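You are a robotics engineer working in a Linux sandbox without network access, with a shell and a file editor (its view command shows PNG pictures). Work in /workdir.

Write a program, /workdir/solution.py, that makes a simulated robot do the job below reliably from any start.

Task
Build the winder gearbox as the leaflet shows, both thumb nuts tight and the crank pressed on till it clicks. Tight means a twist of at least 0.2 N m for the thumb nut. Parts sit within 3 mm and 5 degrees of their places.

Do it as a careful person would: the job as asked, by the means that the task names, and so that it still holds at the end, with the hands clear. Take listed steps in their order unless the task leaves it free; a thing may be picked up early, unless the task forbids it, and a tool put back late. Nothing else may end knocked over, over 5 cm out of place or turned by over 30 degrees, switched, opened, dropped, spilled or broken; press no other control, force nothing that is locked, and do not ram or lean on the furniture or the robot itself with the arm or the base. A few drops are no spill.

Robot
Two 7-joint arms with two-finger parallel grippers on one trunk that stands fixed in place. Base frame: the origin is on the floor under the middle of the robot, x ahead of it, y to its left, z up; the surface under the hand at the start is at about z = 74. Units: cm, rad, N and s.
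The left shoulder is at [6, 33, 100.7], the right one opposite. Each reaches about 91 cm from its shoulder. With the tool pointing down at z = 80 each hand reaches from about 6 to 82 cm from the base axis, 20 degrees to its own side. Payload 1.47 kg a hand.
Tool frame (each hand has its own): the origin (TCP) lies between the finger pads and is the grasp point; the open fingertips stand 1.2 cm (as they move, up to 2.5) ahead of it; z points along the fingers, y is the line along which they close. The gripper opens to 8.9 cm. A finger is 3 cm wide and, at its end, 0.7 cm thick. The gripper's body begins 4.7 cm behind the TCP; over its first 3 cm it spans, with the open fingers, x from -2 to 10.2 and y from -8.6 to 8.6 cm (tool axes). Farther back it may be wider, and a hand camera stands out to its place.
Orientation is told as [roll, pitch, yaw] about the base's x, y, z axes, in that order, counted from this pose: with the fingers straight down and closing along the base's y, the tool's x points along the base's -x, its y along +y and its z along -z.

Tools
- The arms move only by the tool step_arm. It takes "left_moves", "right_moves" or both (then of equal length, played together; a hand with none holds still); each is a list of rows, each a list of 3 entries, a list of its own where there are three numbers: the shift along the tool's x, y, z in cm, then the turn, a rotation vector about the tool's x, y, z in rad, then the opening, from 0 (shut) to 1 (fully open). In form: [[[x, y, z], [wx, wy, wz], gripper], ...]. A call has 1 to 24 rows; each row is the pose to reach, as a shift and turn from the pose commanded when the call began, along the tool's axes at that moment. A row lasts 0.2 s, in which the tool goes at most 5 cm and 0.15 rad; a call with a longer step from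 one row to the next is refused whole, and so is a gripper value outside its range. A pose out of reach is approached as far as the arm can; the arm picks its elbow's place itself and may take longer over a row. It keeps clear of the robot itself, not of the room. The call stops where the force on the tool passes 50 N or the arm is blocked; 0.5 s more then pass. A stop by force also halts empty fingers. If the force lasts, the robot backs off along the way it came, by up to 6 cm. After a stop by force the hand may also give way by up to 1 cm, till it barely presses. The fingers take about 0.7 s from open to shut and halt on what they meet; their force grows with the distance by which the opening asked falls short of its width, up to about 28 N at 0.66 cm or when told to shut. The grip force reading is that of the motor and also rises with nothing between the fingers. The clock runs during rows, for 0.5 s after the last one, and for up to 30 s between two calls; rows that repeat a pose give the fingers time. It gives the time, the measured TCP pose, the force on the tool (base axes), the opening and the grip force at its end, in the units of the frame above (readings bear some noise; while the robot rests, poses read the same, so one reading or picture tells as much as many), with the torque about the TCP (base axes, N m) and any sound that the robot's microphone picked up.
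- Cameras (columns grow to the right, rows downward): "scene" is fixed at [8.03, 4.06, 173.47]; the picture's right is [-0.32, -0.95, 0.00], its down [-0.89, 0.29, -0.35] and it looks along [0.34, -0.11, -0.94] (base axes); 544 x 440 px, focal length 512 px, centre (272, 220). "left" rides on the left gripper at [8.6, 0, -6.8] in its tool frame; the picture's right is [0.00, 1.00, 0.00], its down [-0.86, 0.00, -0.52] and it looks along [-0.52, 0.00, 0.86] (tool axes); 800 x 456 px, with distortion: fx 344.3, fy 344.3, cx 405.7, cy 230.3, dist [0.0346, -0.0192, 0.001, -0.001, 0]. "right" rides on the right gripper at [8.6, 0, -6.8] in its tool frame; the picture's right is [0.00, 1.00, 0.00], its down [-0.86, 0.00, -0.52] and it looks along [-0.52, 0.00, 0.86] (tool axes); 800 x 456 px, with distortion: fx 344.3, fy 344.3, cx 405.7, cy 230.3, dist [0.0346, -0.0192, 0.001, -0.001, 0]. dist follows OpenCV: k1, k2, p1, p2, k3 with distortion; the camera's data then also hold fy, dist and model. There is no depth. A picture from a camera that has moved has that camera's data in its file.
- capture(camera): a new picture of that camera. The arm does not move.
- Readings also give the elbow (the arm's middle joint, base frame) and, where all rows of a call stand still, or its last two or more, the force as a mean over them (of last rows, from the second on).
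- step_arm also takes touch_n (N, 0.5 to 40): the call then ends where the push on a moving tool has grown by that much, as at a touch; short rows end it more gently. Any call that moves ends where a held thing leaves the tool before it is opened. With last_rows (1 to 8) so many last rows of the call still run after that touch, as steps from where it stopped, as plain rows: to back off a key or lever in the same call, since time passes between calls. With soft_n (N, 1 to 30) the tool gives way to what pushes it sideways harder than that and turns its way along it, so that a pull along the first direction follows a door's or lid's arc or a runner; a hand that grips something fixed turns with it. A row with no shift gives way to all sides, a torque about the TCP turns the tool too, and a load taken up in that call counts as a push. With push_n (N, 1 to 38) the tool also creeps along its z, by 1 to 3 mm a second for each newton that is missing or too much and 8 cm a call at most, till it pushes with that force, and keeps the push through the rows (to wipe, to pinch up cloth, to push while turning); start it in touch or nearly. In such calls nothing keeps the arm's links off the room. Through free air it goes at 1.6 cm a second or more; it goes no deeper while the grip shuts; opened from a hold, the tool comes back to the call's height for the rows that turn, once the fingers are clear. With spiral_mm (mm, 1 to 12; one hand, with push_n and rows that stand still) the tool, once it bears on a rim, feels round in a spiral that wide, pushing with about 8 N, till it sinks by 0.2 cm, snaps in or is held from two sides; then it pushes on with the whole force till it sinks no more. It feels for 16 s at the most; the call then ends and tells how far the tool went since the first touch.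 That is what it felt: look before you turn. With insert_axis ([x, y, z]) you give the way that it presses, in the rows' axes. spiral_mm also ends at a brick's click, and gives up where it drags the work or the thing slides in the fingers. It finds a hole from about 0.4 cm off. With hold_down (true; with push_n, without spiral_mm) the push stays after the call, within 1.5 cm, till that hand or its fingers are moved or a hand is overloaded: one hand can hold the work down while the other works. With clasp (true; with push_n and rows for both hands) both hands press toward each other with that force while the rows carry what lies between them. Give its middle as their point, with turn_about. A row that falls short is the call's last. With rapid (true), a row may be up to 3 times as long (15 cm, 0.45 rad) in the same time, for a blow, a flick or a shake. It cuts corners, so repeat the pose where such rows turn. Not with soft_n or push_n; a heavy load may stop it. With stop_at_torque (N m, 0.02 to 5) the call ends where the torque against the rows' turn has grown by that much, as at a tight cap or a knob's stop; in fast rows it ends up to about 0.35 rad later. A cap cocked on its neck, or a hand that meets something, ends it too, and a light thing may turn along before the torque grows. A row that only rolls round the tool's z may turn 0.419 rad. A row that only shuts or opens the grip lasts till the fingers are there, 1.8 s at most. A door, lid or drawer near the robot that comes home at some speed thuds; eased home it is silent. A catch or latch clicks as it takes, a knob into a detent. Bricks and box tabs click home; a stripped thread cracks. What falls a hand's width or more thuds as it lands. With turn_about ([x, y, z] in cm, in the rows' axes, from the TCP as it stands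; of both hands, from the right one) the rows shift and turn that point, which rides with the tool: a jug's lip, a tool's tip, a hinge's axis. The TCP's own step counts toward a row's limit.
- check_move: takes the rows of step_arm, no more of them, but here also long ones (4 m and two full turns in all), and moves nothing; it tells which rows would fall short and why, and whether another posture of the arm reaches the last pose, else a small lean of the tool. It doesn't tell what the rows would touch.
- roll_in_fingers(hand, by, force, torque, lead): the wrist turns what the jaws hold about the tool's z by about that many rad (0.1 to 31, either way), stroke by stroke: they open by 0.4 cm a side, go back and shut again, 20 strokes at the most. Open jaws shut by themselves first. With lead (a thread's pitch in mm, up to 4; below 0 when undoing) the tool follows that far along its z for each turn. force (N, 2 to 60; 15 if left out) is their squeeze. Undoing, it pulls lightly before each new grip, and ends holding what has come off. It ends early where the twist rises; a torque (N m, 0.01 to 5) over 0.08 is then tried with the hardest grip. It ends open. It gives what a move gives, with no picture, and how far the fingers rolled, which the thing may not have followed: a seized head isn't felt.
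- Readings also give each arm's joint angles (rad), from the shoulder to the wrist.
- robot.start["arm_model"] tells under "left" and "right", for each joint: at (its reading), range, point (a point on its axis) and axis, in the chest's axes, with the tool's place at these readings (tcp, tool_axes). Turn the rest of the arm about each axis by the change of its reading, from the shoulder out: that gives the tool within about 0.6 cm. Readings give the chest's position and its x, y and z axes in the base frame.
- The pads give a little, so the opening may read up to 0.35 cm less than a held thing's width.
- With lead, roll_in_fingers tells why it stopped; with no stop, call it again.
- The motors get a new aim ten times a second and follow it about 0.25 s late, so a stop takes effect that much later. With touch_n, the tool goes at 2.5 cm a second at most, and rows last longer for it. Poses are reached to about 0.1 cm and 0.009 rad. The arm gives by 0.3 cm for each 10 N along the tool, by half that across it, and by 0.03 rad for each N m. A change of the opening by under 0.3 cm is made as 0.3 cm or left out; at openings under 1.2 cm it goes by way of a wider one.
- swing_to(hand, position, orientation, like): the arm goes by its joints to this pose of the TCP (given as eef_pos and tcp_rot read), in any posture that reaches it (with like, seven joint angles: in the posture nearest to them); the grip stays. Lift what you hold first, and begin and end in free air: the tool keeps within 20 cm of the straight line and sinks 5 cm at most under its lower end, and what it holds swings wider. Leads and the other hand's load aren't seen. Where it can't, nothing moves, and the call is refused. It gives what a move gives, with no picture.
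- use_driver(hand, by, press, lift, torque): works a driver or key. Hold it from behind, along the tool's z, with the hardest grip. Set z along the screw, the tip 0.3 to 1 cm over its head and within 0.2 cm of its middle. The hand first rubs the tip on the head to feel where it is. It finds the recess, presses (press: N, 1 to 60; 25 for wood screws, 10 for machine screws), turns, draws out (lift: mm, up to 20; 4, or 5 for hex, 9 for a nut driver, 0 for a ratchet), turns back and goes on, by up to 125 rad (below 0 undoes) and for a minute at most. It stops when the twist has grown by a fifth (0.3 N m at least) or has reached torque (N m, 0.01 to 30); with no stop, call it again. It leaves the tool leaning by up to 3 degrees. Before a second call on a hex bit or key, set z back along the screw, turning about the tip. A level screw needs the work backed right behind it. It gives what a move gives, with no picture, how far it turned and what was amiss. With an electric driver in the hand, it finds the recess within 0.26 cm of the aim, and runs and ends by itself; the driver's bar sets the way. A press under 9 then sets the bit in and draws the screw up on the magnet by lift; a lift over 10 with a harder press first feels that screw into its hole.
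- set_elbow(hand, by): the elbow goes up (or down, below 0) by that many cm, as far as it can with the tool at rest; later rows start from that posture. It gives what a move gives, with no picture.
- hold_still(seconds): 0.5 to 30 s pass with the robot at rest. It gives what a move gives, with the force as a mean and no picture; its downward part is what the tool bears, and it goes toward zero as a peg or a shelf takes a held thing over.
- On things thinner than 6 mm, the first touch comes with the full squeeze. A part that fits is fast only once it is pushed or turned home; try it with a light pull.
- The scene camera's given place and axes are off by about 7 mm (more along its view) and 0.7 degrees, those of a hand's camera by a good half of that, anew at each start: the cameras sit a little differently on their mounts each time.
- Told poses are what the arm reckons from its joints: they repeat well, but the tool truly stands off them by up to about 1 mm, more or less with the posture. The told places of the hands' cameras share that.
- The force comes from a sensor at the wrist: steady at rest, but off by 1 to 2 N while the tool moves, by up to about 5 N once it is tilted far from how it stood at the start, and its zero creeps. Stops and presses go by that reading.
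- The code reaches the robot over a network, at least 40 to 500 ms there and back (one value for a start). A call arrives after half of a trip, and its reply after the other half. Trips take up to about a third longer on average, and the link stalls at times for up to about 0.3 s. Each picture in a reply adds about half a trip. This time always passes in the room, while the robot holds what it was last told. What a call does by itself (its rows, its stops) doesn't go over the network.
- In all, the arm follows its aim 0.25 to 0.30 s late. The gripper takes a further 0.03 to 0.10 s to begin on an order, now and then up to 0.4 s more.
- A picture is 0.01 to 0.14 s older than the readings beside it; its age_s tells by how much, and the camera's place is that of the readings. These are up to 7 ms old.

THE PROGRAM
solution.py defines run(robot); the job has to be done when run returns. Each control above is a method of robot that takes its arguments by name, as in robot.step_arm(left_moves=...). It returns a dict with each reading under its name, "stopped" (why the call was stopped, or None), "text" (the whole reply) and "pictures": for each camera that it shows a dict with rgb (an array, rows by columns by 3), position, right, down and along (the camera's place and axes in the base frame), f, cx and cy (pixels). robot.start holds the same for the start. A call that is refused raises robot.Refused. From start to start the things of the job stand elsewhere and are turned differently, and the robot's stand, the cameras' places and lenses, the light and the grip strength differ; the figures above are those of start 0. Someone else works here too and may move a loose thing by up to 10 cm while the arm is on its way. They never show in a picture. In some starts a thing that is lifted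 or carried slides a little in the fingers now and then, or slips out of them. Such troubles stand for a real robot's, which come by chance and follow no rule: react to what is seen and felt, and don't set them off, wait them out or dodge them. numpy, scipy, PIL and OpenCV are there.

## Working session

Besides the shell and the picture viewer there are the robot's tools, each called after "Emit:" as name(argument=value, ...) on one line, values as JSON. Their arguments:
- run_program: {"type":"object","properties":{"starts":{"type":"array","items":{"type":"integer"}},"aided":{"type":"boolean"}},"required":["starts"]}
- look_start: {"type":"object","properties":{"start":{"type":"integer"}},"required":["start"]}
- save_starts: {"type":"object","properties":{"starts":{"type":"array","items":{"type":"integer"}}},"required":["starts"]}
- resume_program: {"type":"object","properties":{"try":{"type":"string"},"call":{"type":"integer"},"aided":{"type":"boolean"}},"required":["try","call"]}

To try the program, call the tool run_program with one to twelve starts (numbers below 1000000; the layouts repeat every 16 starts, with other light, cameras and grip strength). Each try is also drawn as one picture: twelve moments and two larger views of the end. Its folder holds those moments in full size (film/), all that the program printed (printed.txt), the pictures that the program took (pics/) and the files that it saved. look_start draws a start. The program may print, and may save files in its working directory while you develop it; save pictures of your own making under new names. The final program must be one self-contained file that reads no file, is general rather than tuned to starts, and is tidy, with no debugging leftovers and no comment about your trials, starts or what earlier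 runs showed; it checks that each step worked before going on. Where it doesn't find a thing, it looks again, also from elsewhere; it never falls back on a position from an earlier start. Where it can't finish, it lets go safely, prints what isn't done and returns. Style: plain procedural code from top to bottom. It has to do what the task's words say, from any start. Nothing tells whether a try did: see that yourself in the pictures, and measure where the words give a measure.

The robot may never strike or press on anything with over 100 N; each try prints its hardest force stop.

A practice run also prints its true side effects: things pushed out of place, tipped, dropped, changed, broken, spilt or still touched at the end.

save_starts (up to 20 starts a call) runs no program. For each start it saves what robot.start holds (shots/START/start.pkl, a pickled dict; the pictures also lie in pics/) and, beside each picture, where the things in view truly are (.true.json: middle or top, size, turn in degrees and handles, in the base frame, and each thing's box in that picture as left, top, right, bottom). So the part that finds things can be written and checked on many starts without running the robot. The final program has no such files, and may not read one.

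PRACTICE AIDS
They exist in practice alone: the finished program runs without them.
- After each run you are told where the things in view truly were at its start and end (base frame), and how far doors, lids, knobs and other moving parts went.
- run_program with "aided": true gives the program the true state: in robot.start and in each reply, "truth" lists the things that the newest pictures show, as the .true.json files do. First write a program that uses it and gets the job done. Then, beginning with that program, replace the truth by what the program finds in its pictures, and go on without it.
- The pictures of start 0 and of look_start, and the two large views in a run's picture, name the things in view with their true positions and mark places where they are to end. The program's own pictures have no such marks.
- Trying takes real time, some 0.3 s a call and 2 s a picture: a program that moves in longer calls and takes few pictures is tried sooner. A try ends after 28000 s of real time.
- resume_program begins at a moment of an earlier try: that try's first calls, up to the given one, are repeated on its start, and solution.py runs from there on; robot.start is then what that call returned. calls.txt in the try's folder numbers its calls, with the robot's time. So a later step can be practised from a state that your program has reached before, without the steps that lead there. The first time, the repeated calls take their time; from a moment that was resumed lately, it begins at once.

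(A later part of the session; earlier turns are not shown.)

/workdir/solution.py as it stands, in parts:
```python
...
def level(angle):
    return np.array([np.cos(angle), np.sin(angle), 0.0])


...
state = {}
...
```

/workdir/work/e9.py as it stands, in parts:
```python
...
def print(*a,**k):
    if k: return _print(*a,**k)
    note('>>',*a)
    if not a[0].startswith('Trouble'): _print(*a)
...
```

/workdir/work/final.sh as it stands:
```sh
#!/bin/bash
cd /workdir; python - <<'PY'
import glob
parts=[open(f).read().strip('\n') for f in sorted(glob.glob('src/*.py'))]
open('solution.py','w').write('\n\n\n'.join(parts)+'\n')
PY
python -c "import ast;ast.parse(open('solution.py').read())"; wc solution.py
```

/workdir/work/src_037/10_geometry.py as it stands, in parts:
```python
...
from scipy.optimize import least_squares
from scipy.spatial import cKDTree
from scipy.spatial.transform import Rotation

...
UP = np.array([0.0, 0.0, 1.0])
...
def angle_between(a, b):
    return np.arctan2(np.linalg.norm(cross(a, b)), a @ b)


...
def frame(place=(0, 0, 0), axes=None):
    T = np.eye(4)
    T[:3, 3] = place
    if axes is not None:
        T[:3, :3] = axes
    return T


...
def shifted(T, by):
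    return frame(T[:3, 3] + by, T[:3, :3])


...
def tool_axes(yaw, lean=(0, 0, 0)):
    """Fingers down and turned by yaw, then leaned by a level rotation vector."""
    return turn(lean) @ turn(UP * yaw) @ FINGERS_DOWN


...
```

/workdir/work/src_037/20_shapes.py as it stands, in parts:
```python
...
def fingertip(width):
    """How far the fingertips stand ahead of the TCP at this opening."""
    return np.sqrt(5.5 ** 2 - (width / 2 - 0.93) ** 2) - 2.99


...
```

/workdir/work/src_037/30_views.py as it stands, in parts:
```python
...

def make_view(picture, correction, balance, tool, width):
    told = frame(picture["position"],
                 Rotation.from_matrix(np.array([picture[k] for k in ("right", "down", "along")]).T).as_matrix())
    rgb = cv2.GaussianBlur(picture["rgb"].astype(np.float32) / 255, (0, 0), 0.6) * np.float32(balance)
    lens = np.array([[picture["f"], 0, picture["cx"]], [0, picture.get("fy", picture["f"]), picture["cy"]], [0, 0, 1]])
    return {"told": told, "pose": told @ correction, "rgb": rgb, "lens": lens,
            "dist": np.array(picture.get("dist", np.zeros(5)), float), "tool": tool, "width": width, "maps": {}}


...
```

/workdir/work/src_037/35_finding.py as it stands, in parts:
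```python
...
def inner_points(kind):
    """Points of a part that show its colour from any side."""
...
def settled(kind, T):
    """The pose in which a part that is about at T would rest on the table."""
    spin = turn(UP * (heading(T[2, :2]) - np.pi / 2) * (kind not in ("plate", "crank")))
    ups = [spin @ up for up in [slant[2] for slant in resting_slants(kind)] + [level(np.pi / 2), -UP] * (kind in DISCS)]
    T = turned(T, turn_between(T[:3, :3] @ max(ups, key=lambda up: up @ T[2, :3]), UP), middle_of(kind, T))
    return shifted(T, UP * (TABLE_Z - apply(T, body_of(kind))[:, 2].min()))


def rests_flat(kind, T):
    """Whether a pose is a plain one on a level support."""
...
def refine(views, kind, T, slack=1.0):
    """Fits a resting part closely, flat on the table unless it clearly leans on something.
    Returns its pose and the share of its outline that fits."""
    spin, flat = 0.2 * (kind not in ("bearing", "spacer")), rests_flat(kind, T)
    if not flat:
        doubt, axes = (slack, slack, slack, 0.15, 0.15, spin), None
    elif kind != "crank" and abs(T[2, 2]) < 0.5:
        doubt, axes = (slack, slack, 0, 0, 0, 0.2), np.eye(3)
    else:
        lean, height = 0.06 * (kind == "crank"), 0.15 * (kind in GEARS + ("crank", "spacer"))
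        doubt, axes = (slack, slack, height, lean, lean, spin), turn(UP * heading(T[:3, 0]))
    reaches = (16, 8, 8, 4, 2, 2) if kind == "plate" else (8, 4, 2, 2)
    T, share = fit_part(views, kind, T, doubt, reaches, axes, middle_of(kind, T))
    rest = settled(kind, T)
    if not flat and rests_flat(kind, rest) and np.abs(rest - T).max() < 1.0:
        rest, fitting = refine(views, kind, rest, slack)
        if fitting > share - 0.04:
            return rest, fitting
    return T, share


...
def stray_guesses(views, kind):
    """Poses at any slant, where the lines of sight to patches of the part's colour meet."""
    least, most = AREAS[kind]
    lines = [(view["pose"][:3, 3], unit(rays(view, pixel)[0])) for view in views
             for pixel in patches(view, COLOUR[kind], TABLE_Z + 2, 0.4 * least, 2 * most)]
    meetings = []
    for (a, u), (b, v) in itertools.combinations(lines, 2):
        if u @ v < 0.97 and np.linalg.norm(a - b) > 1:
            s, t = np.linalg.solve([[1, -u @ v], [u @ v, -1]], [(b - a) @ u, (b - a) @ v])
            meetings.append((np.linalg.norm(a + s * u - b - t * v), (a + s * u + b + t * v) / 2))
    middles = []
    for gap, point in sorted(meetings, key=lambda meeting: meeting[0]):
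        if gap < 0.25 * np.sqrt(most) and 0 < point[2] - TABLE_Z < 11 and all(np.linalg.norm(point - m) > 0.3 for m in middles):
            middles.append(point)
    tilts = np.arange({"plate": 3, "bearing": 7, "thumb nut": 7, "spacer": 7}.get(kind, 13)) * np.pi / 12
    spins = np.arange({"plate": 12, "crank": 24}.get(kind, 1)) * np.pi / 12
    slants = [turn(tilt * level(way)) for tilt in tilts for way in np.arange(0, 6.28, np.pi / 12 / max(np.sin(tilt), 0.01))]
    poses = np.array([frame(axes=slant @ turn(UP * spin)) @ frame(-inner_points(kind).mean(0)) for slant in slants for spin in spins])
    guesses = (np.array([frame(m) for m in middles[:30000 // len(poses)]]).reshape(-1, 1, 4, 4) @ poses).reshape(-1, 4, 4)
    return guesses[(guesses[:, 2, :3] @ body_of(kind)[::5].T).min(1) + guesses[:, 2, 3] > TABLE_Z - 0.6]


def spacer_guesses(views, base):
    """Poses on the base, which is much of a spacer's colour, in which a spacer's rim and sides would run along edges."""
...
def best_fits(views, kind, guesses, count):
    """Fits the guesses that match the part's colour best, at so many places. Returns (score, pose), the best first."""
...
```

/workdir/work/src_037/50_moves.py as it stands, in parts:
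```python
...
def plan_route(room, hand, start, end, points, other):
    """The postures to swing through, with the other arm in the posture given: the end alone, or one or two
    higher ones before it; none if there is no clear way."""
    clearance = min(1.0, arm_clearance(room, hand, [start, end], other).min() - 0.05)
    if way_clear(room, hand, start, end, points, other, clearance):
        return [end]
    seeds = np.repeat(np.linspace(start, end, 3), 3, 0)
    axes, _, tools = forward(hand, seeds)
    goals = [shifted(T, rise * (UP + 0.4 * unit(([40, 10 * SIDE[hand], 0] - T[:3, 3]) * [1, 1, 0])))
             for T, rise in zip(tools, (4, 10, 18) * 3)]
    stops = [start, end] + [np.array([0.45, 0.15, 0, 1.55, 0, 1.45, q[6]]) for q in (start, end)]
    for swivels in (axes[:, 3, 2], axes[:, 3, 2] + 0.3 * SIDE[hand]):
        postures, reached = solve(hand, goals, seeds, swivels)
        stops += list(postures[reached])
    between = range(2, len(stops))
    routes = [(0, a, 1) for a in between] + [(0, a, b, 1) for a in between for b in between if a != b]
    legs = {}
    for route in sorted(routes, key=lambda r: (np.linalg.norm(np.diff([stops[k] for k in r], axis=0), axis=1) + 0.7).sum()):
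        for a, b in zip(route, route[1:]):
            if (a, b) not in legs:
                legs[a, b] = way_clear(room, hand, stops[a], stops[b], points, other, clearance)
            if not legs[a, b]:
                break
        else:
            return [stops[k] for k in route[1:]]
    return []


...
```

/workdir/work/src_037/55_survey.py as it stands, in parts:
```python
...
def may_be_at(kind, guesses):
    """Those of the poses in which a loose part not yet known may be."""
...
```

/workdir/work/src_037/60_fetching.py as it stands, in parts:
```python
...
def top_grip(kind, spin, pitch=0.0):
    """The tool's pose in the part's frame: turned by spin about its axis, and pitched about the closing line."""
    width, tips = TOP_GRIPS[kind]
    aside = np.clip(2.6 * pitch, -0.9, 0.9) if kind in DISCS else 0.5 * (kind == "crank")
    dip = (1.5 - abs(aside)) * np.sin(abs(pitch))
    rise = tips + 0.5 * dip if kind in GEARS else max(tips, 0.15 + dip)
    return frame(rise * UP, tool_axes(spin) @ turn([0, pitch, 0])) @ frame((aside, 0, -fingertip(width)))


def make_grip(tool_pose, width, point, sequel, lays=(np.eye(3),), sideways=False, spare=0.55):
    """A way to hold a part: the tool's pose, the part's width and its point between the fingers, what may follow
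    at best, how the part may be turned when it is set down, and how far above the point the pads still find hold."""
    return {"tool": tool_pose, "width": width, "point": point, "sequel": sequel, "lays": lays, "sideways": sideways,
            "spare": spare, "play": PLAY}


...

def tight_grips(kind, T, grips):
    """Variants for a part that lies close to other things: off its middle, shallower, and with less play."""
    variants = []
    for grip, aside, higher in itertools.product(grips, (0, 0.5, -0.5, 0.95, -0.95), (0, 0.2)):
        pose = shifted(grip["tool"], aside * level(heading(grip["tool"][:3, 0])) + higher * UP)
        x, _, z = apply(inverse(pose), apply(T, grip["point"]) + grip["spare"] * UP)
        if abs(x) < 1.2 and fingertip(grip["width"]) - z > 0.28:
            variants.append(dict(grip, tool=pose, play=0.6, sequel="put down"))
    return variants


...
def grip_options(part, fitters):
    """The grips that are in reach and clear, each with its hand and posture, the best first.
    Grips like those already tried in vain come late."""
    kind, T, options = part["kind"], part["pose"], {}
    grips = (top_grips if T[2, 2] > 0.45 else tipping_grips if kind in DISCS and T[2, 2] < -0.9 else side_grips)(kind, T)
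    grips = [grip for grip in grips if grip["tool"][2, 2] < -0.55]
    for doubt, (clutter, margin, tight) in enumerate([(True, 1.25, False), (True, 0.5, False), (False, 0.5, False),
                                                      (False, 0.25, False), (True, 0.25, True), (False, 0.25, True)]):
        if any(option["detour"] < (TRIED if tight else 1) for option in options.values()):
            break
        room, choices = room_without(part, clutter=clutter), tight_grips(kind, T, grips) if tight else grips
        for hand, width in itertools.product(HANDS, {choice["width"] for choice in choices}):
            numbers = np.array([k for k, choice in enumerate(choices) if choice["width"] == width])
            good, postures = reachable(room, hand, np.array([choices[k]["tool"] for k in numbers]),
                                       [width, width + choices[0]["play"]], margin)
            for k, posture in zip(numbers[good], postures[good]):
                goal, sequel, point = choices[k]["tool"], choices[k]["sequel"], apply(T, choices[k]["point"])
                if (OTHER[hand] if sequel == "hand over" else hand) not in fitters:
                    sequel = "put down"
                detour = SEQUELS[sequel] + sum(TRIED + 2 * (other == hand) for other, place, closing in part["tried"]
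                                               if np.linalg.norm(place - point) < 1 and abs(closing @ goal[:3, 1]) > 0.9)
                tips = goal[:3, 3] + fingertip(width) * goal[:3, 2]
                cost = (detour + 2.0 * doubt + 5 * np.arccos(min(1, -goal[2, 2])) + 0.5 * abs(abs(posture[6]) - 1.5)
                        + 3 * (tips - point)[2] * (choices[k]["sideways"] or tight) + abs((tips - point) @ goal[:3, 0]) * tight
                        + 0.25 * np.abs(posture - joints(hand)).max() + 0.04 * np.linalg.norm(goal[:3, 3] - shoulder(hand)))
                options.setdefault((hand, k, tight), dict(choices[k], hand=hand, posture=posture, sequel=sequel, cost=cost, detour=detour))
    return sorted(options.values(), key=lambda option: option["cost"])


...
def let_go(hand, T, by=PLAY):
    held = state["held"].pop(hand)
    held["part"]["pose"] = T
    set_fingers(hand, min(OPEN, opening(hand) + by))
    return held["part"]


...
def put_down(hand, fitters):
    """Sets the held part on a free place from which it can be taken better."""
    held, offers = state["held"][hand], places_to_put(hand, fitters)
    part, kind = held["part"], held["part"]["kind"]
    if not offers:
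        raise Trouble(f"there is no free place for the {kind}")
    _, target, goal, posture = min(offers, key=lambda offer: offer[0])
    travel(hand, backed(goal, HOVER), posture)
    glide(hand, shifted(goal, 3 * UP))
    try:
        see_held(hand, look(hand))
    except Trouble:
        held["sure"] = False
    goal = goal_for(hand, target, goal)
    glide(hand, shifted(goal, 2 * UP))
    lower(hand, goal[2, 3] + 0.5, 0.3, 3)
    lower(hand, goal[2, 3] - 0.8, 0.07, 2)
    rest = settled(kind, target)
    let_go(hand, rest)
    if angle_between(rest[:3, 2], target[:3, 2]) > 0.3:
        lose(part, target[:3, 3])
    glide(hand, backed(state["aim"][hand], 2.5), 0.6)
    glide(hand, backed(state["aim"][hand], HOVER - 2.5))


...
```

```bash
cd /workdir; python - <<'EOF'
import re
def sub(f,a,b,n=1):
    s=open(f).read(); assert s.count(a)>=1,(f,a); 
    if n==1: assert s.count(a)==1,(f,a,s.count(a))
    open(f,'w').write(s.replace(a,b))
sub('src/10_geometry.py','from scipy.spatial import cKDTree\n','')
sub('src/30_views.py','def make_view(picture, correction, balance, tool, width):','def make_view(picture, correction, balance, tool_pose, width):')
sub('src/30_views.py','"tool": tool, "width": width','"tool": tool_pose, "width": width')
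sub('src/35_finding.py','''    rest = settled(kind, T)
    if not flat and rests_flat(kind, rest) and np.abs(rest - T).max() < 1.0:
        rest, fitting = refine(views, kind, rest, slack)
        if fitting > share - 0.04:
            return rest, fitting
''','''    resting = settled(kind, T)
    if not flat and rests_flat(kind, resting) and np.abs(resting - T).max() < 1.0:
        resting, fitting = refine(views, kind, resting, slack)
        if fitting > share - 0.04:
            return resting, fitting
''')
sub('src/35_finding.py','    meetings = []\n','    crossings = []\n')
sub('src/35_finding.py','meetings.append((np','crossings.append((np')
sub('src/35_finding.py','sorted(meetings, key=lambda meeting: meeting[0])','sorted(crossings, key=lambda crossing: crossing[0])')
sub('src/50_moves.py','''    goals = [shifted(T, rise * (UP + 0.4''','''    goals = [shifted(T, by * (UP + 0.4''')
sub('src/50_moves.py','for T, rise in zip(tools, (4, 10, 18) * 3)]','for T, by in zip(tools, (4, 10, 18) * 3)]')
sub('src/60_fetching.py','    rise = tips + 0.5 * dip if','    height = tips + 0.5 * dip if')
sub('src/60_fetching.py','return frame(rise * UP, tool_axes(spin)','return frame(height * UP, tool_axes(spin)')
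sub('src/60_fetching.py','def tight_grips(kind, T, grips):','def tight_grips(T, grips):')
sub('src/60_fetching.py','tight_grips(kind, T, grips) if tight','tight_grips(T, grips) if tight')
sub('src/60_fetching.py','''    rest = settled(kind, target)
    let_go(hand, rest)
    if angle_between(rest[:3, 2], target[:3, 2]) > 0.3:''','''    resting = settled(kind, target)
    let_go(hand, resting)
    if angle_between(resting[:3, 2], target[:3, 2]) > 0.3:''')
EOF
work/final.sh; awk 'length>130{print FILENAME": "FNR": "$0}' src/*.py; grep -n -iE "start [0-9]|trial|debug|earlier|pickle|open\(" solution.py
```

```text
 2024 12751 99692 solution.py
src/20_shapes.py: 40:     rib = np.array([(r, side * half, z) for r, half in ((tip - 0.13, 0.14), (tip, 0.05)) for side in (-1, 1) for z in (0, height)])
src/35_finding.py: 190:     poses = np.array([frame(axes=slant @ turn(UP * spin)) @ frame(-inner_points(kind).mean(0)) for slant in slants for spin in spins])
src/35_finding.py: 209:         inner, outer = [project(view, poses[:, None, :3, 3] + heights[..., None] * axes + radius * outward) for radius in (0.62, 0.98)]
src/55_survey.py: 102:         found += [(score - 0.13, T) for score, T in best_fits(views, kind, may_be_at(kind, spacer_guesses(views, state["base"])), 3)]
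src/60_fetching.py: 10: SIDE_GRIPS = {"spacer": [((0, 0, 0.2), 1.6, False), ((0, 0, 2.0), 1.6, False), ((0, 0, 3.8), 1.6, False), ((0, 0, 2.0), 4.0, True)],
src/60_fetching.py: 58:             grips += [make_grip(frame(middle, axes) @ frame((aside, 0, d - fingertip(width))), width, point, sequel, lays, True, spare)
src/60_fetching.py: 132:                 options.setdefault((hand, k, tight), dict(choices[k], hand=hand, posture=posture, sequel=sequel, cost=cost, detour=detour))
src/60_fetching.py: 393:         offers += [(grip["detour"] - 30 * on_base(middle_of(kind, part["pose"])), part, grip) for grip in grip_options(part, fitters)[:1]]
src/70_fitting.py: 104:     for by in [0 * UP] + [radius * level(2 * np.pi * k / count) for radius, count in ((0.16, 6), (0.32, 10)) for k in range(count)]:
```

```bash
cd /workdir; python - <<'EOF'
def sub(f,a,b):
    s=open(f).read(); assert s.count(a)==1,(f,a,s.count(a))
    open(f,'w').write(s.replace(a,b))
sub('src/20_shapes.py','''(tip, 0.05)) for side in (-1, 1) for z in (0, height)])''','''(tip, 0.05))
                    for side in (-1, 1) for z in (0, height)])''')
sub('src/35_finding.py','''@ frame(-inner_points(kind).mean(0)) for slant in slants for spin in spins])''','''@ frame(-inner_points(kind).mean(0))
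                      for slant in slants for spin in spins])''')
sub('src/35_finding.py','''axes + radius * outward) for radius in (0.62, 0.98)]''','''axes + radius * outward)
                        for radius in (0.62, 0.98)]''')
sub('src/55_survey.py','''        found += [(score - 0.13, T) for score, T in best_fits(views, kind, may_be_at(kind, spacer_guesses(views, state["base"])), 3)]''',
'''        guesses = may_be_at(kind, spacer_guesses(views, state["base"]))
        found += [(score - 0.13, T) for score, T in best_fits(views, kind, guesses, 3)]''')
sub('src/60_fetching.py','''((0, 0, 3.8), 1.6, False), ((0, 0, 2.0), 4.0, True)],''','''((0, 0, 3.8), 1.6, False),
                         ((0, 0, 2.0), 4.0, True)],''')
sub('src/60_fetching.py','''            grips += [make_grip(frame(middle, axes) @ frame((aside, 0, d - fingertip(width))), width, point, sequel, lays, True, spare)
''','''            grips += [make_grip(frame(middle, axes) @ frame((aside, 0, d - fingertip(width))),
                                width, point, sequel, lays, True, spare)
''')
sub('src/60_fetching.py','''options.setdefault((hand, k, tight), dict(''','''options.setdefault((hand, k, tight),
                                   dict(''')
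sub('src/60_fetching.py','''part, grip) for grip in grip_options(part, fitters)[:1]]''','''part, grip)
                   for grip in grip_options(part, fitters)[:1]]''')
sub('src/70_fitting.py','''    for by in [0 * UP] + [radius * level(2 * np.pi * k / count) for radius, count in ((0.16, 6), (0.32, 10)) for k in range(count)]:
''','''    rings = [radius * level(2 * np.pi * k / count) for radius, count in ((0.16, 6), (0.32, 10)) for k in range(count)]
    for by in [0 * UP] + rings:
''')
EOF
work/final.sh; cp solution.py work/final_038.py; cp -r src work/src_038; python -c "
import solution; print('ok')"; rm -rf __pycache__
```

```text
 2033 12757 99913 solution.py
ok
```

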